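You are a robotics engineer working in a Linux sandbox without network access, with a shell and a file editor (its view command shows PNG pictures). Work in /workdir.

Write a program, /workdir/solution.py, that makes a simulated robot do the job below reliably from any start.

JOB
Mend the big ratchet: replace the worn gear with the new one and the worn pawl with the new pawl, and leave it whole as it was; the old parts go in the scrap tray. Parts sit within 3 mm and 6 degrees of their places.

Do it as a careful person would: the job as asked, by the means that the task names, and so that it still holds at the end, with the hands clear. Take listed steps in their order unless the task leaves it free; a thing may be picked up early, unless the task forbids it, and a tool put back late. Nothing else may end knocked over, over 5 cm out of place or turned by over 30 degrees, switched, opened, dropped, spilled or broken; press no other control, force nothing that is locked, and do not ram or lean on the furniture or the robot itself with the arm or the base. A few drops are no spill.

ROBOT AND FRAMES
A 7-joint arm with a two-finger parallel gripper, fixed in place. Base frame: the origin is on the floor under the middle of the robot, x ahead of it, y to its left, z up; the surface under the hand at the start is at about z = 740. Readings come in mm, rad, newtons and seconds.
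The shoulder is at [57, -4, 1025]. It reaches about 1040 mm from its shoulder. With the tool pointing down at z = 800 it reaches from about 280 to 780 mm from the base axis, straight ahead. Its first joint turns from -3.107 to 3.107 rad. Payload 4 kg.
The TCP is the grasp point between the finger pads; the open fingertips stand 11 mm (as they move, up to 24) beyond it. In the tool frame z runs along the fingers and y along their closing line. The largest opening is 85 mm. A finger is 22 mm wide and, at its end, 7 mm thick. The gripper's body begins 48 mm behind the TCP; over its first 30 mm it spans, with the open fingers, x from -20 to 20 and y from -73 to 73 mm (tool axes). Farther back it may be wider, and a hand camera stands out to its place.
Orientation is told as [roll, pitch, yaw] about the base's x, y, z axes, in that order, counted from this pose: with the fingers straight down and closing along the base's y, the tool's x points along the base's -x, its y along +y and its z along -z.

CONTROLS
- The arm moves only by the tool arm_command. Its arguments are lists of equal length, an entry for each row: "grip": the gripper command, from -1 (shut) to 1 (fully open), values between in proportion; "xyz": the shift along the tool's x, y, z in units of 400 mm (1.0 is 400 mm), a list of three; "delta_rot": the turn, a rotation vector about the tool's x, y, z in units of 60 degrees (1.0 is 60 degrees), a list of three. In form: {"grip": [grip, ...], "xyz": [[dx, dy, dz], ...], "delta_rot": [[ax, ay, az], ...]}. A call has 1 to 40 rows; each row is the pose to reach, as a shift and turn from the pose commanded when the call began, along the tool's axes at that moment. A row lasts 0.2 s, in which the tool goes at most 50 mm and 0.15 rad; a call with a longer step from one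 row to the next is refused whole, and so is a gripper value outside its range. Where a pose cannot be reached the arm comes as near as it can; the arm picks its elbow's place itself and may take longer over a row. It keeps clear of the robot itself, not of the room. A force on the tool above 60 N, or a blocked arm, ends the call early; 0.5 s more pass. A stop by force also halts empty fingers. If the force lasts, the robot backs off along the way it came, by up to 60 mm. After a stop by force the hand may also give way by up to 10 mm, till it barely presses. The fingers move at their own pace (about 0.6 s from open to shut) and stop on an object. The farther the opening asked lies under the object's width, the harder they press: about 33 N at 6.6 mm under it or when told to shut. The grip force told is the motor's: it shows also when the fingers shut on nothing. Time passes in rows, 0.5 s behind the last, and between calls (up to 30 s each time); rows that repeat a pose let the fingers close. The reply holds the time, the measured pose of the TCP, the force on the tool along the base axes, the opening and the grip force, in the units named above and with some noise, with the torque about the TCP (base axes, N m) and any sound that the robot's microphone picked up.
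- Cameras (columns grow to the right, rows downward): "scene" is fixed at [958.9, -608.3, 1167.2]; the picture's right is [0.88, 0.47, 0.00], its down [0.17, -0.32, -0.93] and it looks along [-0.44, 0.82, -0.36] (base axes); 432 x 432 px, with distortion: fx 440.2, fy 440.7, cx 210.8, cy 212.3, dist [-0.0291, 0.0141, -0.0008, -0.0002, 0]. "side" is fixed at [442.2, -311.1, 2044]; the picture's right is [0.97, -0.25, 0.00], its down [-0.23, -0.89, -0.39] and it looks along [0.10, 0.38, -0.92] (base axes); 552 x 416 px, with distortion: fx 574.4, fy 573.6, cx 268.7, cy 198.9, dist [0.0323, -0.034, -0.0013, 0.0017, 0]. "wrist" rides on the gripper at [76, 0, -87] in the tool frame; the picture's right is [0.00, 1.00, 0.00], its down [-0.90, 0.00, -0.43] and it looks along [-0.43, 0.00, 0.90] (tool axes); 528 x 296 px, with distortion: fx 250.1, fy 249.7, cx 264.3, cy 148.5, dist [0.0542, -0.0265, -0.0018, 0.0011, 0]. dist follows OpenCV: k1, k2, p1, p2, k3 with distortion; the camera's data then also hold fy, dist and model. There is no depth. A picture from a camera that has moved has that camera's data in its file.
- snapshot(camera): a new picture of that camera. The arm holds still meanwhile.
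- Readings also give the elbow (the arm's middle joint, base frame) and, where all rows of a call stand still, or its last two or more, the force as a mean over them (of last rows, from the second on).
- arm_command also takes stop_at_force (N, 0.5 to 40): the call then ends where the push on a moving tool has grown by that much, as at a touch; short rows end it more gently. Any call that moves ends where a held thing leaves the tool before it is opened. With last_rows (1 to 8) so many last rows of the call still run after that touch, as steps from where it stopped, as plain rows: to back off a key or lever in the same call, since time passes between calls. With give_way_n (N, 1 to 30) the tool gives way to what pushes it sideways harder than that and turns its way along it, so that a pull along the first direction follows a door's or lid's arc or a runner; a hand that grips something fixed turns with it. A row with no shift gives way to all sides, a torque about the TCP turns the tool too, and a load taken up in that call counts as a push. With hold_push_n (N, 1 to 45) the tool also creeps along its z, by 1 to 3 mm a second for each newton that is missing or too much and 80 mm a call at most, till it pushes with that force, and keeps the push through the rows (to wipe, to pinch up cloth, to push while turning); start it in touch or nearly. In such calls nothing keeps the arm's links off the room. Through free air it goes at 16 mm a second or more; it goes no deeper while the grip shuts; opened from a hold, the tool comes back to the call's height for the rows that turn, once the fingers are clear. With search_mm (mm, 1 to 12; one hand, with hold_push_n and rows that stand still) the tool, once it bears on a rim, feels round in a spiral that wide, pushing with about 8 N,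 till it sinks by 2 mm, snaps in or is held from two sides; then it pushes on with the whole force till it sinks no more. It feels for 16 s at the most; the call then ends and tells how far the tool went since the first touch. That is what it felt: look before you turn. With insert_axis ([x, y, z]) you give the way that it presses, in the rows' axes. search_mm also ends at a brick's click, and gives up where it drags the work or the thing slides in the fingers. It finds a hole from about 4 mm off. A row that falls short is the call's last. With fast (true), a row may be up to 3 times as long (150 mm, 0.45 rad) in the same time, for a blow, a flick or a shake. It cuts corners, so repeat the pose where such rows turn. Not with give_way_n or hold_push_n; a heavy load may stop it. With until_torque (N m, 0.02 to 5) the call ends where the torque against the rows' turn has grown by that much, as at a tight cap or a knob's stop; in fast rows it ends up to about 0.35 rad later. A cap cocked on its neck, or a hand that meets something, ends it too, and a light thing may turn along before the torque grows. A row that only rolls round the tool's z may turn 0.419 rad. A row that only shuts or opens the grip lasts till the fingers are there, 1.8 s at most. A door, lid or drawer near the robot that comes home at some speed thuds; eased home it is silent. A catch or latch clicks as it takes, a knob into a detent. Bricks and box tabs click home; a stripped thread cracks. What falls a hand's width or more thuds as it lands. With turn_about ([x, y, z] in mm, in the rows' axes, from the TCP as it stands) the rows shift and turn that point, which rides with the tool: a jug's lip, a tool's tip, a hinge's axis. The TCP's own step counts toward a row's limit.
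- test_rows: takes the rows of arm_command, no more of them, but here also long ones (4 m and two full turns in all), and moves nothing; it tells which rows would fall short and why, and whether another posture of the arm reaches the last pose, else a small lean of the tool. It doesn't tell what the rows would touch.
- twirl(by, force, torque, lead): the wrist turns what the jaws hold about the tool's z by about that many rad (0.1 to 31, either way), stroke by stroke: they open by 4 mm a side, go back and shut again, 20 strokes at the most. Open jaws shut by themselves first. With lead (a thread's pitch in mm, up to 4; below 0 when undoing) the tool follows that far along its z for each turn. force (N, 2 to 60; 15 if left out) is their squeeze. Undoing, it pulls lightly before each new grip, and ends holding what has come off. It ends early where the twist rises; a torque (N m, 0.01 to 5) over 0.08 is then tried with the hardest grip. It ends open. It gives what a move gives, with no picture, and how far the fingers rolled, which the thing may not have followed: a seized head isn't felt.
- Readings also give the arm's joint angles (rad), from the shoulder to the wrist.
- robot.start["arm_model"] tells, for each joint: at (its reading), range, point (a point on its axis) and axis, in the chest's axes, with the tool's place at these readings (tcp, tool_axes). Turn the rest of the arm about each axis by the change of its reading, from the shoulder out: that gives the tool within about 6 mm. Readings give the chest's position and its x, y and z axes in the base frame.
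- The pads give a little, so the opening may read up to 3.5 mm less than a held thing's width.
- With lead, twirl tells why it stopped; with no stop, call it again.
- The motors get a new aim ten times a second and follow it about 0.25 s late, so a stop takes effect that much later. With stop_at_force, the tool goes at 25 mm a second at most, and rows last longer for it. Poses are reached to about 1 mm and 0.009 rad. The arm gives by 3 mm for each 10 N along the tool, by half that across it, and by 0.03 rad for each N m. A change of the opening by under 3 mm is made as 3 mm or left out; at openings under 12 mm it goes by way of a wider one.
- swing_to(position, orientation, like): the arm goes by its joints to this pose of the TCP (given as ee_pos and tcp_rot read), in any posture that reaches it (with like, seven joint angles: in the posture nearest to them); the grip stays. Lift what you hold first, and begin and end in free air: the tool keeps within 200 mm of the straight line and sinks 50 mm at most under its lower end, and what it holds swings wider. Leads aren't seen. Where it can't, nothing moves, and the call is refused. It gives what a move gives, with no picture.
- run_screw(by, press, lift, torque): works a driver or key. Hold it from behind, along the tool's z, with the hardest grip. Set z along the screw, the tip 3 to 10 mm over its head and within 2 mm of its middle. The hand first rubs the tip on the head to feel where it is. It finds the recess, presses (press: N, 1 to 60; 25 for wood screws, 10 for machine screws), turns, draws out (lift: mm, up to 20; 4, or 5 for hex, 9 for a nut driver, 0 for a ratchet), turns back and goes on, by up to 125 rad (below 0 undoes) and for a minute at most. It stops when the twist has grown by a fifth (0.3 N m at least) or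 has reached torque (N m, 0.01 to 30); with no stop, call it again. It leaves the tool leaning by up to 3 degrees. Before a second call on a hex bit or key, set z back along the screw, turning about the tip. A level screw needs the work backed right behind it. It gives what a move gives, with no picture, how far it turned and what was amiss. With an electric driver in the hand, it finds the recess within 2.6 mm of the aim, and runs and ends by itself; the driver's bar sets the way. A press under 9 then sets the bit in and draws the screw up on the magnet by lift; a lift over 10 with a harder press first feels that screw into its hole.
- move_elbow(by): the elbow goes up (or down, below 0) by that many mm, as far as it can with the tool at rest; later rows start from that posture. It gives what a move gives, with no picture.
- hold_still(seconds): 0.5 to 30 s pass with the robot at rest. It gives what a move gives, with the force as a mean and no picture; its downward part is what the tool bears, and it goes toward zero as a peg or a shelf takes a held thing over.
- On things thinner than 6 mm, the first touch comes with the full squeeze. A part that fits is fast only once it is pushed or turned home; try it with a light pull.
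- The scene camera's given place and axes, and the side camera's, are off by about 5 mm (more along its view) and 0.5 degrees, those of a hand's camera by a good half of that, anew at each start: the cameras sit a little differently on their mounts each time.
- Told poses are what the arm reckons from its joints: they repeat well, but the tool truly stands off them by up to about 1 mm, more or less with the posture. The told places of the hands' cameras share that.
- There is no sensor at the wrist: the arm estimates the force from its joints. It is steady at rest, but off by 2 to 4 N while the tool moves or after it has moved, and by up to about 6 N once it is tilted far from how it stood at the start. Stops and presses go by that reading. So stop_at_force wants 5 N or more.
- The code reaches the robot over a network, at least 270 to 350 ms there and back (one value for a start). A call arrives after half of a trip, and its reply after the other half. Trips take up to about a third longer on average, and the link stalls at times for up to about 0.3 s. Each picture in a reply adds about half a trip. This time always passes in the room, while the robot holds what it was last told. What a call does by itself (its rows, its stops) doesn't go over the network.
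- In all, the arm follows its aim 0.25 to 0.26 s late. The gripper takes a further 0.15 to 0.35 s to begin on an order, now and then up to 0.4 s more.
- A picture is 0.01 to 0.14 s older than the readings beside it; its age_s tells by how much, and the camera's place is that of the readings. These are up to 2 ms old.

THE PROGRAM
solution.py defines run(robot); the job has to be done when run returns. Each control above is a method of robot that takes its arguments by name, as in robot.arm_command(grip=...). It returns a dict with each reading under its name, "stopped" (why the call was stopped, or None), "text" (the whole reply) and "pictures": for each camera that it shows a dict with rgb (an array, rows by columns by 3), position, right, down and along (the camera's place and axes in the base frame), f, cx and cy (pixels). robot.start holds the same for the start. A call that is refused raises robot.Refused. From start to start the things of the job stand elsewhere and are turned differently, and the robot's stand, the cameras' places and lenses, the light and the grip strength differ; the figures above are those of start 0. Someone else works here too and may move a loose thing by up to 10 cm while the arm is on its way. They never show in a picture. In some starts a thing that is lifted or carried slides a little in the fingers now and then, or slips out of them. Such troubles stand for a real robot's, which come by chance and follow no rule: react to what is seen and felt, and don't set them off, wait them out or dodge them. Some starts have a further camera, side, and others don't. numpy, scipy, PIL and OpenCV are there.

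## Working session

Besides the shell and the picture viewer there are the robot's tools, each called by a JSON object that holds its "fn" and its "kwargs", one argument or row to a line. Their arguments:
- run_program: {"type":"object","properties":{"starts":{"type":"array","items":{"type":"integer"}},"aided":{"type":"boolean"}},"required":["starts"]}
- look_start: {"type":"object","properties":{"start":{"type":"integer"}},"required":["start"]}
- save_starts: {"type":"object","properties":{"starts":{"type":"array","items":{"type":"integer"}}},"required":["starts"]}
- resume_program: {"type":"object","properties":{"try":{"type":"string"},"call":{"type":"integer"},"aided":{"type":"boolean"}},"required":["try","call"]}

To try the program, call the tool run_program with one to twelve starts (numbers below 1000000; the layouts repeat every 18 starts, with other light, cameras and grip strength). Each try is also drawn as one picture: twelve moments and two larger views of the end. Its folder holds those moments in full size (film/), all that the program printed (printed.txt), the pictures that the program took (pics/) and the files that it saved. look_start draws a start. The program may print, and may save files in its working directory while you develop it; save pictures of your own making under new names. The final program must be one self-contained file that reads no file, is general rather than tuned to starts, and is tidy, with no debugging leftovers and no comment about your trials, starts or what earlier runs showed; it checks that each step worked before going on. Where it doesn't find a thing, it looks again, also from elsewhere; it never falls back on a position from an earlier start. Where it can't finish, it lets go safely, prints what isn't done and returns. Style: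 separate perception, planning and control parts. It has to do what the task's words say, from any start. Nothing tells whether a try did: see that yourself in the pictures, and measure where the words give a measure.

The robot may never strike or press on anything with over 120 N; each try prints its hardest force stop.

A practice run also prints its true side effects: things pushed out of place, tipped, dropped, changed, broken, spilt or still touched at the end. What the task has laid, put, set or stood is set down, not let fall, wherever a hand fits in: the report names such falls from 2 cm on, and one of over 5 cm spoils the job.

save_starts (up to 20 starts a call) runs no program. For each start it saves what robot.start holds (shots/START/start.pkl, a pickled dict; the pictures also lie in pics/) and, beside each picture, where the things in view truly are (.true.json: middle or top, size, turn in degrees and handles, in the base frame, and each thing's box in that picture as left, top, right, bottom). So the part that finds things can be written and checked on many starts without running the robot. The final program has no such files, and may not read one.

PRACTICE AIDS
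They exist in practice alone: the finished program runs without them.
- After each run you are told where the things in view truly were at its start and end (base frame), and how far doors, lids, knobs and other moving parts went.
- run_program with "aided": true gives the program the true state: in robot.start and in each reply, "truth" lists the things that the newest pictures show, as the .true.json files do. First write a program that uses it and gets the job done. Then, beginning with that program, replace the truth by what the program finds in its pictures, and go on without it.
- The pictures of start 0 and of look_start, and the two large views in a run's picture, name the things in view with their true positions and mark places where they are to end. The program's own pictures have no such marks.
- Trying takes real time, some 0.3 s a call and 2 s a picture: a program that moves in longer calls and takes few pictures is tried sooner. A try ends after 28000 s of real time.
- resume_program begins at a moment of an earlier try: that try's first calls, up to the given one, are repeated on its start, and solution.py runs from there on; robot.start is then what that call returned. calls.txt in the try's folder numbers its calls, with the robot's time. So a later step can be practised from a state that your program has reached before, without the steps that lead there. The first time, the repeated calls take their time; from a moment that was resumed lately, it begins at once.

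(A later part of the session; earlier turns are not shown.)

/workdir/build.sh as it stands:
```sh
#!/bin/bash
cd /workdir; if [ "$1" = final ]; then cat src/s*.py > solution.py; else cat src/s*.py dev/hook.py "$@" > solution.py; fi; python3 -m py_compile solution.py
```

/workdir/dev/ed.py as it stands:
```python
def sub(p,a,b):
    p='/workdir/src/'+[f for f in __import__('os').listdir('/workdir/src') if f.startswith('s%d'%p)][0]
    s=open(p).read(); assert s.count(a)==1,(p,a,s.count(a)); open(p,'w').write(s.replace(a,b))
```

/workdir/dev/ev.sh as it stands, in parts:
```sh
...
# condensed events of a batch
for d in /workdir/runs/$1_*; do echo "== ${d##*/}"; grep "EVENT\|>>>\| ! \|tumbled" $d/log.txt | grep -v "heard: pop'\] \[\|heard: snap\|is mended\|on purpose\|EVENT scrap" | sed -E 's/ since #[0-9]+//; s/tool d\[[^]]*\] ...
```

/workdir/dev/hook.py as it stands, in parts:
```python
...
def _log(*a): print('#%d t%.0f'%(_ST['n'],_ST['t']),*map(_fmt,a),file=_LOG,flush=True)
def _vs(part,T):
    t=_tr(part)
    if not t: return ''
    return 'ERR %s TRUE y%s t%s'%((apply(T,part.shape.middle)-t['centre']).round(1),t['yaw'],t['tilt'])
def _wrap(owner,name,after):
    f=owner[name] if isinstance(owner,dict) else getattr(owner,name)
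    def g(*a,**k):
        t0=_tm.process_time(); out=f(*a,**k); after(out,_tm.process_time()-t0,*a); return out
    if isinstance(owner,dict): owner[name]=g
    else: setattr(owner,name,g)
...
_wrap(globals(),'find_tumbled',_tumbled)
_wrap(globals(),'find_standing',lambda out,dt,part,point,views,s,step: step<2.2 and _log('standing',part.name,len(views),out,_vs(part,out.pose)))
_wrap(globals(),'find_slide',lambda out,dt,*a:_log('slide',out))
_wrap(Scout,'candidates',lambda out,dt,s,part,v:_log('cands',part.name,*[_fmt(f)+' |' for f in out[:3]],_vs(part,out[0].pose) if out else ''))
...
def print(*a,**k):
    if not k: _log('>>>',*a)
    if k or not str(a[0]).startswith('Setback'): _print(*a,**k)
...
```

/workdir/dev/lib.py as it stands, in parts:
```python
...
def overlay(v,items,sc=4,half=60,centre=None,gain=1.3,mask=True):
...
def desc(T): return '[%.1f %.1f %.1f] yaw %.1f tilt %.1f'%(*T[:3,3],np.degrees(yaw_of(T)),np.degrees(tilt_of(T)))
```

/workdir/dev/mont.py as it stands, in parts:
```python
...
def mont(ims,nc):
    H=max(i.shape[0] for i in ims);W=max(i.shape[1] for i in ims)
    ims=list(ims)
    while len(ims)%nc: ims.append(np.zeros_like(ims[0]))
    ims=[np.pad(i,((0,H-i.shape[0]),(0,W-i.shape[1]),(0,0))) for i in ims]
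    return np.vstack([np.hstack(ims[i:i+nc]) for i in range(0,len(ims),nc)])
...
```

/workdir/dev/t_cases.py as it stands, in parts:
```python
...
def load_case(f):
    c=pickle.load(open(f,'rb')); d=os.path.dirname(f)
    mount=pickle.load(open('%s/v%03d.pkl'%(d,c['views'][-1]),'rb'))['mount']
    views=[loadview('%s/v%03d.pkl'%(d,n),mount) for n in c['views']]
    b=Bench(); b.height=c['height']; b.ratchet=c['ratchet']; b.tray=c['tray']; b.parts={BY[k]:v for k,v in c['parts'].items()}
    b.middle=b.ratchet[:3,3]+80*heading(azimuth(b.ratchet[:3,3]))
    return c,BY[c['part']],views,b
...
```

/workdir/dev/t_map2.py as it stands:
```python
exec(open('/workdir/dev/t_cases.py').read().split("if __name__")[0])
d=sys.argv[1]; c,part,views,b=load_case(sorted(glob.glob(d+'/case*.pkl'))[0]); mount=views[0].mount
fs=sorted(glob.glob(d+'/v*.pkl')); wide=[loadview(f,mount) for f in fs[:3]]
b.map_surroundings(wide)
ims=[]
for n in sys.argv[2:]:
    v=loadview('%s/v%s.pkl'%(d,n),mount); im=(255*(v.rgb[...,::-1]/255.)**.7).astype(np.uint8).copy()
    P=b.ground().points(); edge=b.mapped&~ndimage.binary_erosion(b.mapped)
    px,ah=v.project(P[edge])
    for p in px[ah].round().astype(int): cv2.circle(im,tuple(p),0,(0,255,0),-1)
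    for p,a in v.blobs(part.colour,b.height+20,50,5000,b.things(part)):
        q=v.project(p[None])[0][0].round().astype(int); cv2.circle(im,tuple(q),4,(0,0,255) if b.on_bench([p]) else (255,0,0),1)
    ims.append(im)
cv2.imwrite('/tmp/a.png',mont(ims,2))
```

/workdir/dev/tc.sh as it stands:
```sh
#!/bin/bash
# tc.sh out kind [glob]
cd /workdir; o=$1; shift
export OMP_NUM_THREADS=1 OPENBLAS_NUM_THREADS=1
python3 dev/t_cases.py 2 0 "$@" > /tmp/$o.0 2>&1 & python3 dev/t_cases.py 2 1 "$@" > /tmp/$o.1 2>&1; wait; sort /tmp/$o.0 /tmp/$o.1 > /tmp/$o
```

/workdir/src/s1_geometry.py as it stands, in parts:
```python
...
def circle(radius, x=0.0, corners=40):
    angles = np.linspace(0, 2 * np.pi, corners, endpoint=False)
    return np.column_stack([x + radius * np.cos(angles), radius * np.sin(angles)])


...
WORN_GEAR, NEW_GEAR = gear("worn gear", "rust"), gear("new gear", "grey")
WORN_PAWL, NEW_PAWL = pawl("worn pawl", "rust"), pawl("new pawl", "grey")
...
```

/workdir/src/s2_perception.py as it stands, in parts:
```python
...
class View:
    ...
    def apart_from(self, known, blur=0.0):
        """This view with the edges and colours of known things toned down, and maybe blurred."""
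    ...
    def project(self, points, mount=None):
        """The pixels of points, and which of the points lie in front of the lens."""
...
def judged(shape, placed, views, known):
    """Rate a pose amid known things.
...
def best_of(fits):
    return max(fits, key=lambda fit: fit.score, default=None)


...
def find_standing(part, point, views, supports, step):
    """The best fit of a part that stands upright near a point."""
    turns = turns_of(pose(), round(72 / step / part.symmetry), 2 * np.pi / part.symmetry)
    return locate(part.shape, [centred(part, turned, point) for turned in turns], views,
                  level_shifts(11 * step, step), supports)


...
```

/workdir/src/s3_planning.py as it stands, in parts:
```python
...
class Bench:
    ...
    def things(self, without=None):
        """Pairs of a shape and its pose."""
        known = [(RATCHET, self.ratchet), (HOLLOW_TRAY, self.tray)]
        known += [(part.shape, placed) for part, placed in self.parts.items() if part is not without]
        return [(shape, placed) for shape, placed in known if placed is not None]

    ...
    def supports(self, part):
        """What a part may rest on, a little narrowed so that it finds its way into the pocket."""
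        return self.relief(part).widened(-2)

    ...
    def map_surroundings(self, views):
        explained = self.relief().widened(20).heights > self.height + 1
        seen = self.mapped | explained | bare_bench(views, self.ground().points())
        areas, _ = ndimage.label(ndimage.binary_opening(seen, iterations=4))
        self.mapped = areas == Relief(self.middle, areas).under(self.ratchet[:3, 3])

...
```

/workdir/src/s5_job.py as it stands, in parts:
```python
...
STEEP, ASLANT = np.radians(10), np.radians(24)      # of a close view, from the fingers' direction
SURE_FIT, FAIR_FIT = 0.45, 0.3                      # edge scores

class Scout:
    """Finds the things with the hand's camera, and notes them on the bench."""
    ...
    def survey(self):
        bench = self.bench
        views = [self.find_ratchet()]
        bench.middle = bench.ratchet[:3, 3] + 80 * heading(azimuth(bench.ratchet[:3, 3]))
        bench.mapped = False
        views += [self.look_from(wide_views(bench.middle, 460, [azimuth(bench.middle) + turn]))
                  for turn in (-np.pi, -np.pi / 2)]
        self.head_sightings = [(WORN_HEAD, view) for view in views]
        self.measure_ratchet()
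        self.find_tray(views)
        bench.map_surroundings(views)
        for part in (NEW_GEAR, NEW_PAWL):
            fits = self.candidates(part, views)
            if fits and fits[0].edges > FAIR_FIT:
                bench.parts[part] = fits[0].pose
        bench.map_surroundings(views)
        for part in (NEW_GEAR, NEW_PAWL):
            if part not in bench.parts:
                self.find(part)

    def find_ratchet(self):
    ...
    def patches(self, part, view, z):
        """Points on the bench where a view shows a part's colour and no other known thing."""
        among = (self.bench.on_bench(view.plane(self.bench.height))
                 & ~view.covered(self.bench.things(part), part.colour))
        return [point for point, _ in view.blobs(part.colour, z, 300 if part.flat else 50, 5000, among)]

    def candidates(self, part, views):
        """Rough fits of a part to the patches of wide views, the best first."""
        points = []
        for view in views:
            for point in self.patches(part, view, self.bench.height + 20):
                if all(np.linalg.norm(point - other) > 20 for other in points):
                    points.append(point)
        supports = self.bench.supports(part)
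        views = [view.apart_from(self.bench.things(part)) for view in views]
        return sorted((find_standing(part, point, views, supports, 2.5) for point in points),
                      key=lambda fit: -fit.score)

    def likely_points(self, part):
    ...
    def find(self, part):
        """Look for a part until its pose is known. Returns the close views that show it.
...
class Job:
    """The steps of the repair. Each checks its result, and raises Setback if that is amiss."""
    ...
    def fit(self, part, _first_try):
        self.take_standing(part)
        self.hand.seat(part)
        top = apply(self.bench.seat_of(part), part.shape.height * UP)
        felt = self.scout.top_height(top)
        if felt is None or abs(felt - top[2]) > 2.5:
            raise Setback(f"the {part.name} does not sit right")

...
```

```bash
cd /workdir && python3 - <<'E'
s=open('dev/t_map2.py').read()
a=s.index("    for p,a in v.blobs"); b=s.index("    ims.append")
s=s[:a]+"""    im[(v.usable>0.5)&(cv2.erode(v.usable,np.ones((3,3),np.uint8))<0.5)]=(255,100,0)
    for p in Scout(None,b).patches(part,v,b.height+20):
        q=v.project(p[None])[0][0].round().astype(int); cv2.circle(im,tuple(q),5,(0,0,255),2)
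    print(n,[(desc(f.pose),round(f.edges,2),round(f.colour,2)) for f in Scout(None,b).candidates(part,[v])])
"""+s[b:]
open('dev/t_map2.py','w').write(s)
E
python3 dev/t_map2.py runs/020_start34 026 028 052 004; dev/tc.sh pos1 pos; cut -c1-58 /tmp/pos1 | sort -t' ' -k1 | awk '{printf "%s%s", $0, (NR%2?"  |  ":"\n")}'; dev/tc.sh neg1 neg; echo; grep -v "e0.[01]\|e-" /tmp/neg1
```

```text
026 [('[495.6 84.1 739.6] yaw 6.2 tilt 0.0', 0.87, 0.91)]
028 [('[495.6 84.4 739.6] yaw 6.5 tilt 0.0', 0.87, 0.87)]
052 [('[495.8 83.1 739.6] yaw 6.1 tilt 0.0', 0.83, 0.79), ('[661.4 490.6 739.6] yaw 80.0 tilt 0.0', 0.55, 0.9)]
004 []
016_1/094      new pawl  e0.53 c0.97 err  1.1 tilt  91/ 90  |  016_6/032      cover     e0.83 c0.91 err  1.2 tilt   1/  0
017_21/073     worn gear e0.56 c0.90 err  1.2 tilt  26/ 26  |  017_21/105     worn pawl e0.54 c0.92 err  1.4 tilt  89/ 90
017_31/084     new pawl  e0.49 c0.90 err  0.9 tilt  91/ 90  |  017_31/118     new pawl  e0.43 c0.96 err  0.6 tilt  90/ 90
017_31/133     new pawl  e0.37 c0.84 err  2.5 tilt 101/ 90  |  018_31/114     new gear  e0.54 c0.98 err  0.3 tilt 107/107
018_31/131     new gear  e0.49 c0.96 err  0.5 tilt 101/101  |  019_31/016     new pawl  e0.42 c0.95 err  1.0 tilt  89/ 90
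019_31/033     new pawl  e0.53 c0.95 err  1.0 tilt  92/ 90  |  020_35/129     new gear  e0.51 c0.95 err  0.6 tilt 101/101
020_36/046     worn gear e0.49 c0.90 err  1.1 tilt 106/107  |  020_36/065     worn gear e0.47 c0.90 err  2.0 tilt 107/107
020_36/129     new pawl  e0.51 c0.97 err  1.3 tilt  91/ 90  |  020_36/146     new pawl  e0.54 c0.94 err  1.1 tilt  91/ 90
020_37/060     worn pawl e0.59 c0.87 err  1.3 tilt  89/ 90  |  020_37/075     worn pawl e0.53 c0.91 err  1.4 tilt  88/ 90
020_37/092     worn pawl e0.51 c0.88 err  1.4 tilt  91/ 90  |  020_37/112     worn pawl e0.56 c0.89 err  1.0 tilt  89/ 90
020_37/135     worn pawl e0.53 c0.90 err  1.0 tilt  88/ 90  |  020_37/219     worn pawl e0.54 c0.87 err  1.4 tilt  90/ 90
020_37/247     worn pawl e0.52 c0.86 err  1.2 tilt  91/ 90  |  020_38/073     worn gear e0.44 c0.84 err  1.3 tilt  40/ 40
020_38/093     worn gear e0.37 c0.87 err  1.2 tilt  38/ 39  |  020_38/150     worn gear e0.41 c0.89 err  2.6 tilt  40/ 39
020_40/077     worn gear e0.45 c0.89 err  1.0 tilt   0/  0  |  020_41/061     worn gear e0.54 c0.92 err  0.8 tilt  90/ 90
020_42/089     cover     e0.56 c0.78 err  1.3 tilt   0/  0  |  020_42/119     cover     e0.57 c0.80 err  0.8 tilt   6/  0
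020_42/215     cover     e0.58 c0.81 err  1.3 tilt   0/  0  |  020_47/059     worn gear e0.56 c0.87 err  1.1 tilt  63/ 63
020_47/152     new gear  e0.51 c0.97 err  0.7 tilt  30/ 29  |  021_8/081      new pawl  e0.50 c0.93 err  1.1 tilt  92/ 90

016_3/076      new pawl  e0.21 c0.94 err246.5 tilt 140/  0 clr  0.7 at[-106  218   23] 8s
016_3/129      new pawl  e0.27 c0.00 err336.3 tilt 176/  0 clr  1.0 at[-106  218   23] 9s
017_21/062     worn gear e0.28 c0.05 err 56.6 tilt  98/ 26 clr -4.4 at[-56 -13  31] 6s
020_33/043     cover     e0.30 c0.89 err416.5 tilt  26/  0 clr  3.3 at[13  0 42] 9s
020_33/059     cover     e0.27 c0.79 err342.3 tilt  45/  0 clr -2.5 at[13  0 42] 9s
020_37/155     worn pawl e0.34 c0.59 err 25.2 tilt  88/ 90 clr -0.7 at[-60 -80  11] 9s
020_42/138     cover     e0.23 c0.33 err168.8 tilt   9/  0 clr -5.7 at[14  1 42] 9s
020_42/193     cover     e0.21 c0.53 err228.2 tilt  56/  0 clr -4.5 at[14  1 42] 9s
020_42/376     cover     e0.22 c0.97 err258.6 tilt  60/  0 clr -4.6 at[14  1 42] 10s
```

View /tmp/a.png

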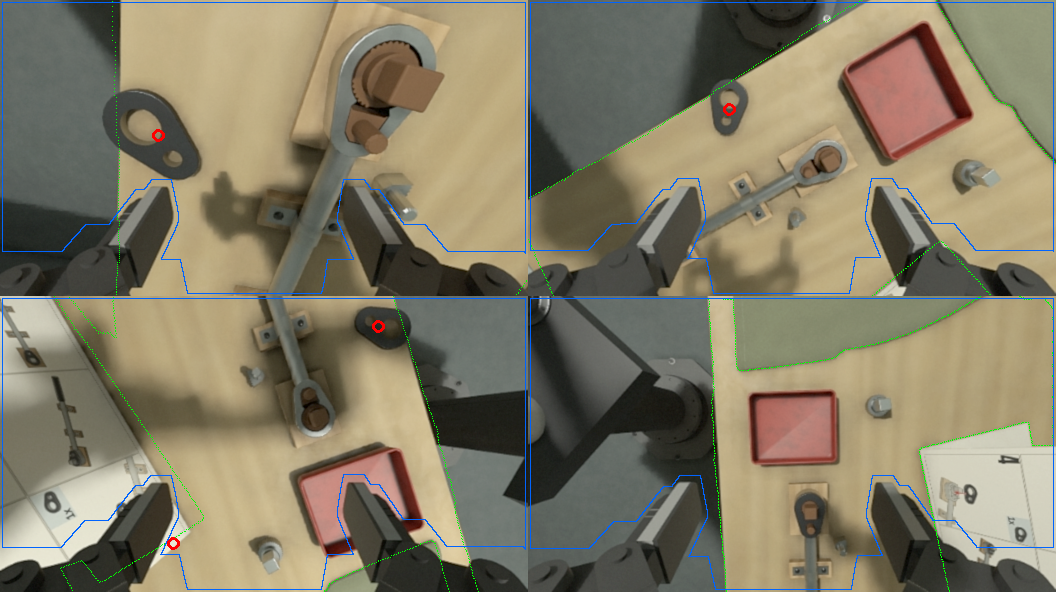

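```bash
cd /workdir && cat > /tmp/e.py <<'E'
exec(open('/workdir/dev/ed.py').read())
sub(5,'''        supports = self.bench.supports(part)
        views = [view.apart_from(self.bench.things(part)) for view in views]
        return sorted((find_standing(part, point, views, supports, 2.5) for point in points),
                      key=lambda fit: -fit.score)
''','''        supports, known = self.bench.supports(part), self.bench.things(part)
        toned = [view.apart_from(known) for view in views]
        fits = [find_standing(part, point, toned, supports, 2.5) for point in points]
        return sorted((judged(part.shape, fit.pose, views, known) for fit in fits),
                      key=lambda fit: -fit.score)
''')
sub(5,'SURE_FIT, FAIR_FIT = 0.45, 0.3    ','SURE_FIT, FAIR_FIT = 0.45, 0.32   ')
E
python3 /tmp/e.py; cat dev/t_survey.py | head -30; python3 dev/t_survey.py 'runs/016_*' 2>&1 | cut -c1-200
python3 - <<'E'
s=open('/workdir/dev/hook.py').read()
a=s.index("_wrap(globals(),'find_standing'"); b=s.index("_wrap(globals(),'find_slide'")
s=s[:a]+"_wrap(Scout,'standing_fit',lambda out,dt,s,part,point,views: _log('standing',part.name,len(views),out,_vs(part,out.pose)))\n"+s[b:]
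open('/workdir/dev/hook.py','w').write(s)
E
cat > dev/f_cover.py <<'E'
_SALT=1; _MAXF=4; _PF=0.65; _WHICH=('cover',)
_steps=Job.steps
Job.steps=lambda self:[_steps(self)[i] for i in (0,1,7)]
E
./build.sh dev/fault.py dev/f_cover.py
```

```text
exec(open('/workdir/dev/lib.py').read())
import re
for d in sorted(sum([glob.glob(a) for a in sys.argv[1:]],[])):
    log=open(d+'/log.txt').read()
    m=re.search(r'calibrated \[(\S+) (\S+) (\S+)\] y(\S+)',log); x,y,z,yw=map(float,m.groups())
    fs=sorted(glob.glob(d+'/v*.pkl')); mount=pickle.load(open(fs[7],'rb'))['mount']
    views=[loadview(f,mount) for f in fs[:3]]
    b=Bench(); b.height=z; b.ratchet=pose([x,y,z],np.radians(yw)); b.parts={p:b.seat_of(p) for p in (COVER,WORN_GEAR,WORN_PAWL)}
    b.middle=b.ratchet[:3,3]+80*heading(azimuth(b.ratchet[:3,3]))
    s=Scout(None,b); t0=time.time(); s.find_tray(views); b.map_surroundings(views)
    out=[]
    for part in (NEW_GEAR,NEW_PAWL):
        fits=s.candidates(part,views); t=[v.truth[part.name] for v in views if part.name in v.truth]
        b.parts[part]=fits[0].pose
        out.append('%s err %.1f: %s'%(part.name[4:],np.linalg.norm((b.middle_of(part)-t[0]['centre'])[:2]) if t else -1,' '.join('%.2f/%.2f'%(f.edges,f.colour) for f in fits[:4])))
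    print(d[9:],' | '.join(out),'%.1fs'%(time.time()-t0))
start0 gear err 2.2: 0.53/0.83 0.18/0.93 0.33/0.28 0.17/0.95 | pawl err 1.4: 0.52/0.79 0.26/0.74 0.24/0.87 0.24/0.88 8.1s
start1 gear err 1.7: 0.53/0.93 0.32/0.29 0.16/0.92 | pawl err 2.0: 0.52/0.79 0.24/0.88 3.7s
start10 gear err 1.2: 0.58/0.87 0.35/0.32 0.19/0.91 0.14/0.71 | pawl err 0.5: 0.52/0.84 0.26/0.86 0.17/0.94 0.12/0.74 8.3s
start11 gear err 1.2: 0.53/0.91 0.18/0.92 0.19/0.32 | pawl err 1.1: 0.35/0.81 0.23/0.88 4.1s
start2 gear err 0.3: 0.54/0.89 0.39/0.21 0.19/0.92 0.19/0.91 | pawl err 0.2: 0.52/0.57 0.30/0.80 0.30/0.81 0.24/0.85 9.6s
start3 gear err 2.3: 0.52/0.92 0.17/0.92 0.19/0.70 0.30/0.21 | pawl err 1.3: 0.35/0.74 0.27/0.88 0.29/0.70 0.28/0.70 12.4s
start4 gear err 0.2: 0.56/0.88 0.35/0.31 0.18/0.92 0.18/0.90 | pawl err 0.5: 0.44/0.82 0.23/0.87 0.23/0.87 5.4s
start5 gear err 0.6: 0.53/0.79 0.53/0.79 0.35/0.24 0.17/0.93 | pawl err 1.2: 0.46/0.71 0.22/0.84 0.15/0.95 6.1s
start6 gear err 0.9: 0.55/0.92 0.17/0.92 0.35/0.19 0.22/0.50 | pawl err 1.1: 0.48/0.57 0.25/0.86 0.21/0.95 0.19/0.94 9.4s
start7 gear err 0.2: 0.52/0.90 0.17/0.92 0.30/0.20 0.16/0.71 | pawl err 0.5: 0.48/0.59 0.25/0.79 0.25/0.79 0.23/0.86 8.9s
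start8 gear err 1.2: 0.45/0.93 0.28/0.88 0.31/0.25 0.13/0.97 | pawl err 1.1: 0.45/0.76 0.37/0.87 0.21/0.89 0.18/0.74 9.3s
start9 gear err 2.0: 0.52/0.76 0.52/0.76 0.30/0.45 0.21/0.87 | pawl err 1.1: 0.46/0.96 0.24/0.89 0.18/0.95 0.17/0.47 9.1s
```

```bash
cd /workdir && cat > /tmp/e.py <<'E'
exec(open('/workdir/dev/ed.py').read())
sub(5,'''        for part in (NEW_GEAR, NEW_PAWL):
            fits = self.candidates(part, views)
            if fits and fits[0].edges > FAIR_FIT:
                bench.parts[part] = fits[0].pose
        bench.map_surroundings(views)
        for part in (NEW_GEAR, NEW_PAWL):
            if part not in bench.parts:
                self.find(part)
''','''        doubtful = []
        for part in (NEW_GEAR, NEW_PAWL):
            fit = best_of(self.candidates(part, views))
            if fit and fit.edges > FAIR_FIT:
                bench.parts[part] = fit.pose
            if not fit or fit.edges < SURE_FIT:
                doubtful.append(part)
        bench.map_surroundings(views)
        for part in doubtful:
            self.find(part)
''')
E
python3 /tmp/e.py; ./build.sh dev/fault.py dev/f_cover.py
```

```text
(no output)
```

{"fn": "run_program", "kwargs": {
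  "starts": [32,33,34,35,36,37,38,39,40,42],
  "aided": true
}}

```text
start 32: the program ran to its end; ended at 888 s after 425 calls; force stops 0; side effects: none; picture: runs/024_start32/film.png
truly, at the start (base frame, mm): new pawl middle [540.0, 327.0, 761.0], turned -16.0 degrees; new gear middle [493.0, 382.0, 765.0], turned 125.0 degrees; ratchet cover middle [479.0, 235.0, 780.0], turned -45.0 degrees; worn gear middle [470.0, 244.0, 782.0], turned -45.0 degrees; worn pawl middle [492.0, 222.0, 778.0], turned -45.0 degrees; scrap tray top [353.0, 325.0, 744.0], turned -45.0 degrees; scrap tray middle [353.0, 325.0, 756.0], turned -45.0 degrees
truly, at the end (base frame, mm): new pawl middle [540.0, 327.0, 761.0], turned -16.0 degrees; new gear middle [493.0, 382.0, 765.0], turned 125.0 degrees; ratchet cover middle [480.0, 236.0, 780.0], turned -45.0 degrees; worn gear middle [471.0, 245.0, 782.0], turned -45.0 degrees; worn pawl middle [492.0, 222.0, 778.0], turned -44.0 degrees; scrap tray top [353.0, 325.0, 744.0], turned -45.0 degrees; scrap tray middle [353.0, 325.0, 756.0], turned -45.0 degrees; leaflet middle [796.0, 438.0, 873.0], turned -34.0 degrees
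Not done: put the cover back on

start 33: the program ran to its end; ended at 175 s after 73 calls; force stops 0; side effects: none; picture: runs/024_start33/film.png
truly, at the start (base frame, mm): new pawl middle [660.0, 315.0, 761.0], turned -19.0 degrees; new gear middle [597.0, 415.0, 765.0], turned -72.0 degrees; ratchet cover middle [515.0, 270.0, 780.0], turned -45.0 degrees; worn gear middle [506.0, 279.0, 782.0], turned -45.0 degrees; worn pawl middle [528.0, 257.0, 778.0], turned -45.0 degrees; scrap tray top [389.0, 361.0, 744.0], turned -45.0 degrees; scrap tray middle [389.0, 361.0, 756.0], turned -45.0 degrees
truly, at the end (base frame, mm): new pawl middle [660.0, 315.0, 761.0], turned -19.0 degrees; new gear middle [597.0, 415.0, 765.0], turned -72.0 degrees; ratchet cover middle [515.0, 270.0, 780.0], turned -45.0 degrees; worn gear middle [506.0, 279.0, 782.0], turned -45.0 degrees; worn pawl middle [528.0, 257.0, 778.0], turned -45.0 degrees; scrap tray top [389.0, 361.0, 744.0], turned -45.0 degrees; scrap tray middle [389.0, 361.0, 756.0], turned -45.0 degrees; leaflet middle [782.0, 578.0, 873.0], turned -48.0 degrees
The ratchet is mended.

start 34: the program ran to its end; ended at 239 s after 103 calls; force stops 0; side effects: none; picture: runs/024_start34/film.png
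truly, at the start (base frame, mm): new pawl middle [640.0, 226.0, 761.0], turned -131.0 degrees; new gear middle [507.0, 455.0, 765.0], turned -126.0 degrees; ratchet cover middle [550.0, 235.0, 780.0], turned -45.0 degrees; worn gear middle [541.0, 244.0, 782.0], turned -45.0 degrees; worn pawl middle [563.0, 222.0, 778.0], turned -45.0 degrees; scrap tray top [424.0, 325.0, 744.0], turned -45.0 degrees
truly, at the end (base frame, mm): new pawl middle [640.0, 226.0, 761.0], turned -131.0 degrees; new gear middle [507.0, 455.0, 765.0], turned -126.0 degrees; ratchet cover middle [550.0, 235.0, 780.0], turned -44.0 degrees; worn gear middle [541.0, 244.0, 782.0], turned -45.0 degrees; worn pawl middle [563.0, 222.0, 778.0], turned -45.0 degrees; scrap tray top [424.0, 325.0, 744.0], turned -45.0 degrees; scrap tray middle [424.0, 325.0, 756.0], turned -45.0 degrees; leaflet middle [849.0, 422.0, 873.0], turned -32.0 degrees
The ratchet is mended.

start 35: the program ran to its end; ended at 1057 s after 388 calls; force stops 0; side effects: mend cover on the floor; picture: runs/024_start35/film.png
truly, at the start (base frame, mm): new pawl middle [707.0, 336.0, 761.0], turned 76.0 degrees; new gear middle [651.0, 313.0, 765.0], turned 49.0 degrees; ratchet cover middle [515.0, 270.0, 780.0], turned -45.0 degrees; worn gear middle [506.0, 279.0, 782.0], turned -45.0 degrees; worn pawl middle [528.0, 257.0, 778.0], turned -45.0 degrees; scrap tray top [389.0, 361.0, 744.0], turned -45.0 degrees
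truly, at the end (base frame, mm): new pawl middle [707.0, 336.0, 761.0], turned 76.0 degrees; new gear middle [651.0, 313.0, 765.0], turned 49.0 degrees; ratchet cover middle [92.0, 255.0, 4.0], turned 128.0 degrees; worn gear middle [506.0, 279.0, 782.0], turned -45.0 degrees; worn pawl middle [528.0, 257.0, 778.0], turned -45.0 degrees; scrap tray top [389.0, 361.0, 744.0], turned -45.0 degrees; scrap tray middle [389.0, 361.0, 756.0], turned -45.0 degrees
Not done: take the cover off; put the cover back on

start 36: the program ran to its end; ended at 757 s after 267 calls; force stops 0; side effects: none; picture: runs/024_start36/film.png
truly, at the start (base frame, mm): new pawl middle [553.0, 202.0, 761.0], turned -145.0 degrees; new gear middle [507.0, 455.0, 765.0], turned -103.0 degrees; ratchet cover middle [479.0, 164.0, 780.0], turned -45.0 degrees; worn gear middle [470.0, 173.0, 782.0], turned -45.0 degrees; worn pawl middle [492.0, 151.0, 778.0], turned -45.0 degrees; scrap tray top [354.0, 255.0, 744.0], turned -45.0 degrees; scrap tray middle [354.0, 255.0, 756.0], turned -45.0 degrees; work shorts middle [158.0, 653.0, 743.0], its own corners (two of the hem, then the upper outer ends) [[214.0, 260.0, 746.0], [-235.0, 709.0, 746.0], [188.0, 964.0, 747.0], [466.0, 685.0, 750.0]], the middle of its top edge [329.0, 824.0, 743.0], 100% lying open
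truly, at the end (base frame, mm): new pawl middle [591.0, 207.0, 761.0], turned -159.0 degrees; new gear middle [507.0, 455.0, 765.0], turned -103.0 degrees; ratchet cover middle [541.0, 215.0, 744.0], turned -50.0 degrees; worn gear middle [470.0, 173.0, 782.0], turned -45.0 degrees; worn pawl middle [492.0, 151.0, 778.0], turned -45.0 degrees; scrap tray top [354.0, 255.0, 744.0], turned -45.0 degrees; scrap tray middle [354.0, 255.0, 756.0], turned -45.0 degrees; leaflet middle [822.0, 403.0, 873.0], turned -44.0 degrees
Not done: put the cover back on

start 37: the program ran to its end; ended at 518 s after 174 calls; force stops 0; side effects: none; picture: runs/024_start37/film.png
truly, at the start (base frame, mm): new pawl middle [663.0, 401.0, 761.0], turned 106.0 degrees; new gear middle [520.0, 497.0, 765.0], turned 90.0 degrees; ratchet cover middle [550.0, 306.0, 780.0], turned -45.0 degrees; worn gear middle [541.0, 315.0, 782.0], turned -45.0 degrees; worn pawl middle [563.0, 292.0, 778.0], turned -45.0 degrees; scrap tray top [424.0, 396.0, 744.0], turned -45.0 degrees
truly, at the end (base frame, mm): new pawl middle [663.0, 401.0, 761.0], turned 106.0 degrees; new gear middle [520.0, 497.0, 765.0], turned 90.0 degrees; ratchet cover middle [409.0, 281.0, 759.0], turned 158.0 degrees; worn gear middle [541.0, 315.0, 782.0], turned -45.0 degrees; worn pawl middle [563.0, 292.0, 778.0], turned -45.0 degrees; scrap tray top [425.0, 397.0, 744.0], turned -45.0 degrees; scrap tray middle [425.0, 397.0, 756.0], turned -45.0 degrees
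Not done: take the cover off; put the cover back on

start 38: the program ran to its end; ended at 198 s after 74 calls; force stops 0; side effects: none; picture: runs/024_start38/film.png
truly, at the start (base frame, mm): new pawl middle [644.0, 110.0, 761.0], turned -137.0 degrees; new gear middle [537.0, 338.0, 765.0], turned -67.0 degrees; ratchet cover middle [479.0, 164.0, 780.0], turned -45.0 degrees; worn gear middle [470.0, 173.0, 782.0], turned -45.0 degrees; worn pawl middle [492.0, 151.0, 778.0], turned -45.0 degrees; scrap tray top [354.0, 255.0, 744.0], turned -45.0 degrees; scrap tray middle [354.0, 255.0, 756.0], turned -45.0 degrees
truly, at the end (base frame, mm): new pawl middle [644.0, 110.0, 761.0], turned -137.0 degrees; new gear middle [537.0, 338.0, 765.0], turned -67.0 degrees; ratchet cover middle [479.0, 164.0, 780.0], turned -44.0 degrees; worn gear middle [471.0, 173.0, 782.0], turned -44.0 degrees; worn pawl middle [493.0, 151.0, 778.0], turned -45.0 degrees; scrap tray top [354.0, 255.0, 744.0], turned -45.0 degrees; scrap tray middle [354.0, 255.0, 756.0], turned -45.0 degrees; leaflet middle [765.0, 449.0, 873.0], turned -44.0 degrees
The ratchet is mended.

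start 39: the program ran to its end; ended at 747 s after 363 calls; force stops 0; side effects: none; picture: runs/024_start39/film.png
truly, at the start (base frame, mm): new pawl middle [477.0, 544.0, 761.0], turned -9.0 degrees; new gear middle [462.0, 362.0, 765.0], turned -22.0 degrees; ratchet cover middle [409.0, 305.0, 780.0], turned -45.0 degrees; worn gear middle [400.0, 315.0, 782.0], turned -45.0 degrees; worn pawl middle [422.0, 292.0, 778.0], turned -45.0 degrees; scrap tray top [283.0, 396.0, 744.0], turned -45.0 degrees; scrap tray middle [283.0, 396.0, 756.0], turned -45.0 degrees
truly, at the end (base frame, mm): new pawl middle [477.0, 544.0, 761.0], turned -9.0 degrees; new gear middle [462.0, 362.0, 765.0], turned -22.0 degrees; ratchet cover middle [409.0, 306.0, 780.0], turned -46.0 degrees; worn gear middle [399.0, 315.0, 782.0], turned -45.0 degrees; worn pawl middle [421.0, 292.0, 778.0], turned -46.0 degrees; scrap tray top [283.0, 396.0, 744.0], turned -45.0 degrees; scrap tray middle [283.0, 396.0, 756.0], turned -45.0 degrees; leaflet middle [714.0, 547.0, 873.0], turned -42.0 degrees
Not done: put the cover back on

start 40: the program ran to its end; ended at 136 s after 53 calls; force stops 0; side effects: none; picture: runs/024_start40/film.png
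truly, at the start (base frame, mm): new pawl middle [568.0, 140.0, 761.0], turned -44.0 degrees; new gear middle [563.0, 293.0, 765.0], turned -146.0 degrees; ratchet cover middle [479.0, 164.0, 780.0], turned -45.0 degrees; worn gear middle [470.0, 173.0, 782.0], turned -45.0 degrees; worn pawl middle [492.0, 151.0, 778.0], turned -45.0 degrees; scrap tray top [354.0, 255.0, 744.0], turned -45.0 degrees
truly, at the end (base frame, mm): new pawl middle [568.0, 140.0, 761.0], turned -44.0 degrees; new gear middle [563.0, 293.0, 765.0], turned -146.0 degrees; ratchet cover middle [479.0, 164.0, 780.0], turned -45.0 degrees; worn gear middle [471.0, 174.0, 782.0], turned -45.0 degrees; worn pawl middle [493.0, 152.0, 778.0], turned -45.0 degrees; scrap tray top [354.0, 255.0, 744.0], turned -45.0 degrees; scrap tray middle [354.0, 255.0, 756.0], turned -45.0 degrees; leaflet middle [809.0, 382.0, 873.0], turned -45.0 degrees
The ratchet is mended.

start 42: the program ran to its end; ended at 203 s after 85 calls; force stops 0; side effects: none; picture: runs/024_start42/film.png
truly, at the start (base frame, mm): new pawl middle [640.0, 280.0, 761.0], turned -113.0 degrees; new gear middle [452.0, 508.0, 765.0], turned -96.0 degrees; ratchet cover middle [479.0, 306.0, 780.0], turned -45.0 degrees; worn gear middle [470.0, 315.0, 782.0], turned -45.0 degrees; worn pawl middle [492.0, 292.0, 778.0], turned -45.0 degrees; scrap tray top [353.0, 396.0, 744.0], turned -45.0 degrees; scrap tray middle [353.0, 396.0, 756.0], turned -45.0 degrees; work shorts middle [158.0, 794.0, 743.0], its own corners (two of the hem, then the upper outer ends) [[214.0, 402.0, 746.0], [-235.0, 850.0, 746.0], [188.0, 1105.0, 747.0], [466.0, 827.0, 750.0]], the middle of its top edge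 [329.0, 965.0, 743.0], 100% lying open
truly, at the end (base frame, mm): new pawl middle [640.0, 280.0, 761.0], turned -113.0 degrees; new gear middle [452.0, 508.0, 765.0], turned -96.0 degrees; ratchet cover middle [479.0, 306.0, 780.0], turned -45.0 degrees; worn gear middle [471.0, 315.0, 782.0], turned -45.0 degrees; worn pawl middle [493.0, 292.0, 778.0], turned -45.0 degrees; scrap tray top [353.0, 396.0, 744.0], turned -45.0 degrees; scrap tray middle [353.0, 396.0, 756.0], turned -45.0 degrees; leaflet middle [770.0, 467.0, 873.0], turned -33.0 degrees
The ratchet is mended.
```

```bash
cd /workdir && for s in 32 35 36 37 39; do echo "== $s"; grep "EVENT\|>>>\| ! \|tumbled" runs/024_start$s/log.txt | grep -v "on purpose\|EVENT scrap" | sed -E 's/ since #[0-9]+//; s/tool d\[[^]]*\] //; s/ z \[[^]]*\]//; s/\.0//g; s/ t[0-9]+ / /; s/>>> //; s/; the commanded pose is//; s/ratchet cover/cover/' | cut -c1-125 | head -19; done
```

```text
== 32
#22 FAULT cover 14 19
#23 EVENT cover: [479, 235, 780] -> [420, 179, 744] tilt 0->0
#23   !  ['heard: pop'] [428.6, 165.2, 800.2] 79.9 [-1, -0.2, 0.4]
#36 FAULT cover 7 9
#46 Setback: the cover had to be dragged into the open
#70 FAULT cover 4 15
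#82 FAULT cover 13 14
#83 EVENT cover: [423, 137, 744] -> [405, 166, 744] tilt 0->180
#93 tumbled cover [471.4 245.6 789.1] y-50.4 t20.4 e-0.52 c0.48 ERR [74.7 69.  46.3] TRUE y-16 t180 10s
#126   ! stopped in row 5: the held thing left the tool  [] [476, 236.8, 821.2] 34.4 [0.9, 0.2, -0.5]
#127 Setback: the cover did not snap home
#159   ! stopped in row 5: the held thing left the tool  [] [476.4, 238.1, 818.7] 34 [0.9, 1.3, -0.2]
#160 Setback: the cover did not snap home
#191   ! stopped in row 5: the held thing left the tool  [] [476.7, 237.1, 819.2] 34.4 [-0.3, 1.2, -0.2]
#192 Setback: the cover did not snap home
#224   ! stopped in row 5: the held thing left the tool  [] [476.8, 237.4, 821.6] 34.4 [0.5, 1.4, 0]
#225 Setback: the cover did not snap home
#251   ! stopped in row 2: the held thing left the tool  [] [477.6, 239, 806.7] 34 [1.1, 0.5, 2.2]
#260   ! stopped in row 4: the held thing left the tool  [] [477.1, 237.8, 821.4] 34 [0.1, 3.2, -0.8]
== 35
#21   !  ['out of reach, approached as far as the arm can: row 14 (row 14: joint 4 at its end (1 is at the shoulder); short b
#29 FAULT cover 4 19
#30   !  ['heard: pop'] [505.4, 280.1, 828.5] 80.4 [0.5, 2.4, 0.1]
#42 FAULT cover 15 19
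#43 EVENT cover: [515, 270, 781] -> [212, 210, 187] tilt 0->90
#43   !  ['heard: thud'] [436, 209.8, 784.1] 80.4 [-0.8, -0.3, 1]
#44 EVENT cover: [212, 210, 187] -> [92, 255, 4] tilt 90->0
#44   !  ['heard: thud'] [436, 209.8, 784.2] 80.4 [-0.6, -0.2, 1]
#59 tumbled cover [499.2 278.4 814.5] y120.1 t53.7 e-0.41 c01 ERR [403.8  34.4 803.3] TRUE y128 t0 9s
#74   !  ['out of reach, approached as far as the arm can: row 9 (row 9: joint 4 at its end (1 is at the shoulder); short by 
#78   !  ['out of reach, approached as far as the arm can: row 14 (row 14: joint 4 at its end (1 is at the shoulder); short b
#79 tumbled cover [574.8 672 756.8] y-57.1 t18.9 e0.22 c0.50 ERR [490.2 405.6 753.1] TRUE y128 t0 9s
#81 Setback: the cover was not found
#94 tumbled cover [528.1 278.9 805.2] y-23.1 t53.3 e-0.40 c0.24 ERR [445.9  16.  795.9] TRUE y128 t0 9s
#107   !  ['out of reach, approached as far as the arm can: row 9 (row 9: joint 4 at its end (1 is at the shoulder); short by
#111   !  ['out of reach, approached as far as the arm can: row 14 (row 14: joint 4 at its end (1 is at the shoulder); short 
#112 tumbled cover [574 673 753.2] y-59.3 t20.4 e0.19 c0.49 ERR [488.9 406.2 748.6] TRUE y128 t0 10s
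#114 Setback: the cover was not found
#130 tumbled cover [503.8 275.7 785.4] y-14.1 t25.4 e-0.61 c0.37 ERR [425.   18.9 784.4] TRUE y128 t0 9s
== 36
#21 FAULT cover 3 20
#35   !  ['heard: pop'] [507.7, 290.4, 782.5] 54.8 [1.1, -1.9, -1.6]
#54 FAULT cover 7 16
#68 FAULT cover 15 16
#69 EVENT new pawl: [553, 202, 761] -> [555, 204, 761] tilt 0->0
#69 EVENT cover: [520, 284, 744] -> [510, 198, 761] tilt 0->48
#79 tumbled cover [495.2 194.3 767] y-94.2 t52.4 e06 c0.74 ERR [ -8.3 -12.1  14.4] TRUE y-37 t48 10s
#90 tumbled cover [497.9 203.9 759.1] y-26.1 t48.6 e0.56 c0.99 ERR [ 0.2  0.2 -1.7] TRUE y-37 t48 9s
#93 Setback: the cover had to be dragged into the open
#102 tumbled cover [497.9 203.8 758.9] y-25.9 t48.4 e0.61 c0.98 ERR [ 0.2  0.1 -1.8] TRUE y-38 t48 10s
#104 EVENT cover: [510, 198, 761] -> [515, 202, 756] tilt 48->33
#105 EVENT cover: [515, 202, 756] -> [517, 204, 751] tilt 33->15
#105 Setback: the cover had to be dragged into the open
#114 tumbled cover [508 213.7 745.5] y-50.1 t15 e0.73 c0.95 ERR [ 0.2  0.5 -1.3] TRUE y-49 t15 10s
#120 Setback: the fingers met something on the way to the cover
#129 tumbled cover [507.8 213.6 745.5] y-49.8 t14.9 e0.73 c0.96 ERR [-0.   0.5 -1.3] TRUE y-49 t15 9s
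#132 EVENT new pawl: [557, 204, 761] -> [577, 210, 761] tilt 0->0
#132 EVENT cover: [517, 204, 751] -> [519, 206, 751] tilt 15->14
#133 Setback: the cover had to be dragged into the open
== 37
#6   !  ['out of reach, approached as far as the arm can: row 15 (row 15: joint 4, 6 at its end (1 is at the shoulder); short
#23 FAULT cover 13 18
#24 EVENT cover: [550, 306, 780] -> [409, 282, 760] tilt 0->44
#24   !  ['heard: pop'] [480.1, 267.1, 814.6] 79.9 [0.3, -1.7, -1.7]
#34 tumbled cover [422.7 279.8 758.7] y168.2 t44.8 e0.74 c0.95 ERR [ 0.3  0.  -0.7] TRUE y159 t44 9s
#37 Setback: the cover had to be dragged into the open
#46 tumbled cover [422.6 279.7 758.9] y168.8 t45 e0.77 c0.94 ERR [ 0.2 -0.1 -0.7] TRUE y159 t44 9s
#52 Setback: the fingers met something on the way to the cover
#61 tumbled cover [422.8 279.7 758.2] y168 t44.6 e0.78 c10 ERR [ 0.4 -0.  -1.1] TRUE y159 t44 10s
#64 Setback: the cover had to be dragged into the open
#73 tumbled cover [422.8 279.5 758.8] y168.5 t44.5 e0.73 c0.96 ERR [ 0.4  0.8 -0.7] TRUE y159 t43 9s
#80 Setback: the fingers met something on the way to the cover
#89 tumbled cover [423 279.6 758.3] y168.3 t44.3 e0.76 c10 ERR [ 0.6  0.8 -1.1] TRUE y159 t43 9s
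#92 Setback: the cover had to be dragged into the open
#101 tumbled cover [422.7 279.6 758.8] y168.6 t44.5 e0.73 c0.96 ERR [ 0.3  0.9 -0.8] TRUE y159 t43 10s
#107 Setback: the fingers met something on the way to the cover
#116 tumbled cover [422.8 279.6 758] y167.9 t44 e0.75 c10 ERR [ 0.4  0.8 -1.4] TRUE y159 t43 9s
#119 Setback: the cover had to be dragged into the open
#128 tumbled cover [422.6 278.9 758.2] y167 t43.5 e0.73 c0.96 ERR [ 0.2  0.4 -0.1] TRUE y158 t43 9s
== 39
#26 FAULT cover 6 19
#27   !  ['heard: pop'] [399, 314.7, 843.2] 79.9 [-1, -0.7, -2.3]
#56 FAULT cover 12 14
#57 EVENT cover: [327, 238, 744] -> [338, 257, 744] tilt 0->180
#67 tumbled cover [382.9 304.4 814] y-69.2 t54.3 e-07 c0.12 ERR [41.3 39.8 80.7] TRUE y-162 t180 9s
#77 EVENT cover: [338, 257, 744] -> [323, 230, 744] tilt 180->180
#80 Setback: the fingers met something on the way to the cover
#103   ! stopped in row 1: the held thing left the tool  [] [406.8, 310, 806.8] 34 [-1.2, -0.2, 0]
#109   ! stopped in row 2: the held thing left the tool  [] [408.7, 311.4, 806.6] 35.3 [-1.8, -1.2, 1.8]
#113 Setback: the cover did not snap home
#124 FAULT cover 10 11
#158 Setback: the cover did not snap home
#168 FAULT cover 11 11
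#196   ! stopped in row 2: the held thing left the tool  [] [407.2, 310.6, 806.6] 34.4 [-2.3, -2, 0.8]
#205   ! stopped in row 5: the held thing left the tool  [] [407.3, 310.2, 823.6] 34 [-2.1, -0.2, -1]
#206 Setback: the cover did not snap home
#236   ! stopped in row 5: the held thing left the tool  [] [405.6, 308.5, 819.3] 33.7 [-1.8, -0.7, -1]
#237 Setback: the cover did not snap home
#268   ! stopped in row 5: the held thing left the tool  [] [405.7, 308.3, 824] 34 [-1.4, -0.6, 0]
```

```bash
cd /workdir && cat > /tmp/x.py <<'E'
exec(open('/workdir/dev/t_cases.py').read().split("if __name__")[0])
ims=[]
for f in ('37/case034','36/case090','36/case114'):
    c,part,views,b=load_case('runs/024_start%s.pkl'%f)
    for v in (views[1],views[2],views[3]): ims.append(overlay(v,[(part.shape,c['fit'])],sc=1.4,half=110,gain=1.6))
    T=c['fit']; print(f,'x axis z',T[2,0].round(2),'y axis z',T[2,1].round(2))
cv2.imwrite('/tmp/a.png',mont(ims,5))
E
python3 /tmp/x.py; sed -n '35,52p' runs/024_start37/joints.txt | sed -E 's/ \[[^]]*\]//' | cut -c1-120 | grep -v snapshot; grep "EVENT\|>>>" runs/024_start36/log.txt | sed -n '16,40p' | cut -c1-130
```

```text
37/case034 x axis z -0.17 y axis z -0.68
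36/case090 x axis z -0.19 y axis z -0.73
36/case114 x axis z 0.03 y axis z -0.26
50 arm_command [419.5, 246.2, 795.7] [0.754, 0.079, -0.127] [370.8, -209.1, 1217.0] [-3.2, -2.0, -3.3] 69.2
51 arm_command [419.9, 260.8, 780.3] [0.752, 0.079, -0.127] [387.1, -183.0, 1217.0] [-3.5, -3.2, -0.7] 69.2
52 arm_command [419.6, 240.6, 802.0] [0.754, 0.077, -0.128] [363.9, -217.9, 1217.1] [-3.0, -2.3, -2.1] 69.2
53 arm_command [456.3, 282.4, 834.6] [0.0, 0.005, 0.002] [378.0, 22.1, 1300.1] [-0.3, -1.3, 0.3] 85.1
55 arm_command [409.4, 235.8, 834.9] [-0.005, 0.0, -1.567] [296.9, 47.8, 1369.0] [-1.3, -1.0, 0.4] 85.1
57 arm_command [410.7, 280.4, 831.8] [-0.003, 0.0, -0.867] [328.8, 54.9, 1343.9] [-1.6, -1.6, -0.9] 85.1
59 arm_command [409.1, 284.2, 862.3] [0.002, -0.007, 2.529] [229.2, 140.2, 1384.0] [-2.6, -1.7, 0.3] 85.1
60 arm_command [407.3, 284.0, 832.1] [0.004, 0.0, 2.276] [236.9, 157.0, 1372.0] [-0.2, -1.5, -0.4] 85.1
62 arm_command [403.1, 284.3, 828.8] [0.004, -0.002, 2.096] [231.1, 164.0, 1372.1] [-0.8, -1.1, -1.2] 0.0
63 arm_command [402.8, 284.6, 796.4] [0.004, -0.002, 2.096] [247.2, 178.0, 1356.9] [-0.5, -0.1, -0.4] 0.0
64 arm_command [403.1, 284.3, 836.7] [0.002, -0.002, 2.096] [227.1, 161.9, 1375.9] [-1.2, -1.3, -1.3] 0.0
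65 arm_command [386.3, 322.6, 835.1] [0.0, -0.002, 2.096] [218.1, 182.0, 1369.9] [-1.2, -1.5, -1.1] 85.1
67 arm_command [376.2, 257.7, 835.2] [0.002, -0.002, -2.617] [250.9, 101.0, 1386.1] [-0.6, -2.3, -0.4] 85.1
69 arm_command [415.3, 278.3, 832.1] [-0.005, -0.005, -1.92] [296.0, 91.1, 1362.0] [-0.8, -0.2, -0.5] 85.1
71 arm_command [417.5, 283.3, 861.4] [0.003, 0.0, 1.489] [207.9, 175.2, 1378.0] [0.0, -1.4, -1.2] 85.1
72 arm_command [417.0, 283.9, 831.6] [0.002, 0.0, 1.229] [213.7, 196.0, 1363.9] [-1.3, -1.3, -0.9] 85.1
74 arm_command [430.5, 229.4, 811.4] [-0.763, -0.204, 3.131] [363.0, -127.9, 1287.9] [-3.0, -3.5, -1.9] 85.1
76 arm_command [430.7, 229.4, 811.6] [-0.761, -0.204, 3.13] [361.9, -127.2, 1287.9] [-2.9, -3.6, -2.1] 69.2
#133 t364 >>> Setback: the cover had to be dragged into the open
#174 t464 >>> Setback: the fingers met something on the way to the cover
#186 t505 EVENT new pawl since #185: [577.0, 210.0, 761.0] -> [581.0, 210.0, 761.0] tool d[-22. -34. -14.] tilt 0->0 z [740.0, 783
#186 t505 EVENT ratchet cover since #185: [519.0, 206.0, 751.0] -> [521.0, 208.0, 750.0] tool d[-20. -36. -13.] tilt 14->15 z [737
#187 t507 >>> Setback: the cover had to be dragged into the open
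#213 t588 >>> Setback: the fingers met something on the way to the cover
#226 t631 >>> Setback: the cover had to be dragged into the open
#252 t710 >>> Setback: the fingers met something on the way to the cover
#264 t751 EVENT new pawl since #263: [581.0, 210.0, 761.0] -> [591.0, 207.0, 761.0] tool d[-31. -22.  -9.] tilt 0->0 z [740.0, 783
#264 t751 EVENT ratchet cover since #263: [522.0, 208.0, 750.0] -> [541.0, 215.0, 744.0] tool d[-17. -20.  -3.] tilt 14->0 z [740.
#265 t753 >>> Setback: the cover had to be dragged into the open
#267 t757 >>> Not done: put the cover back on
```

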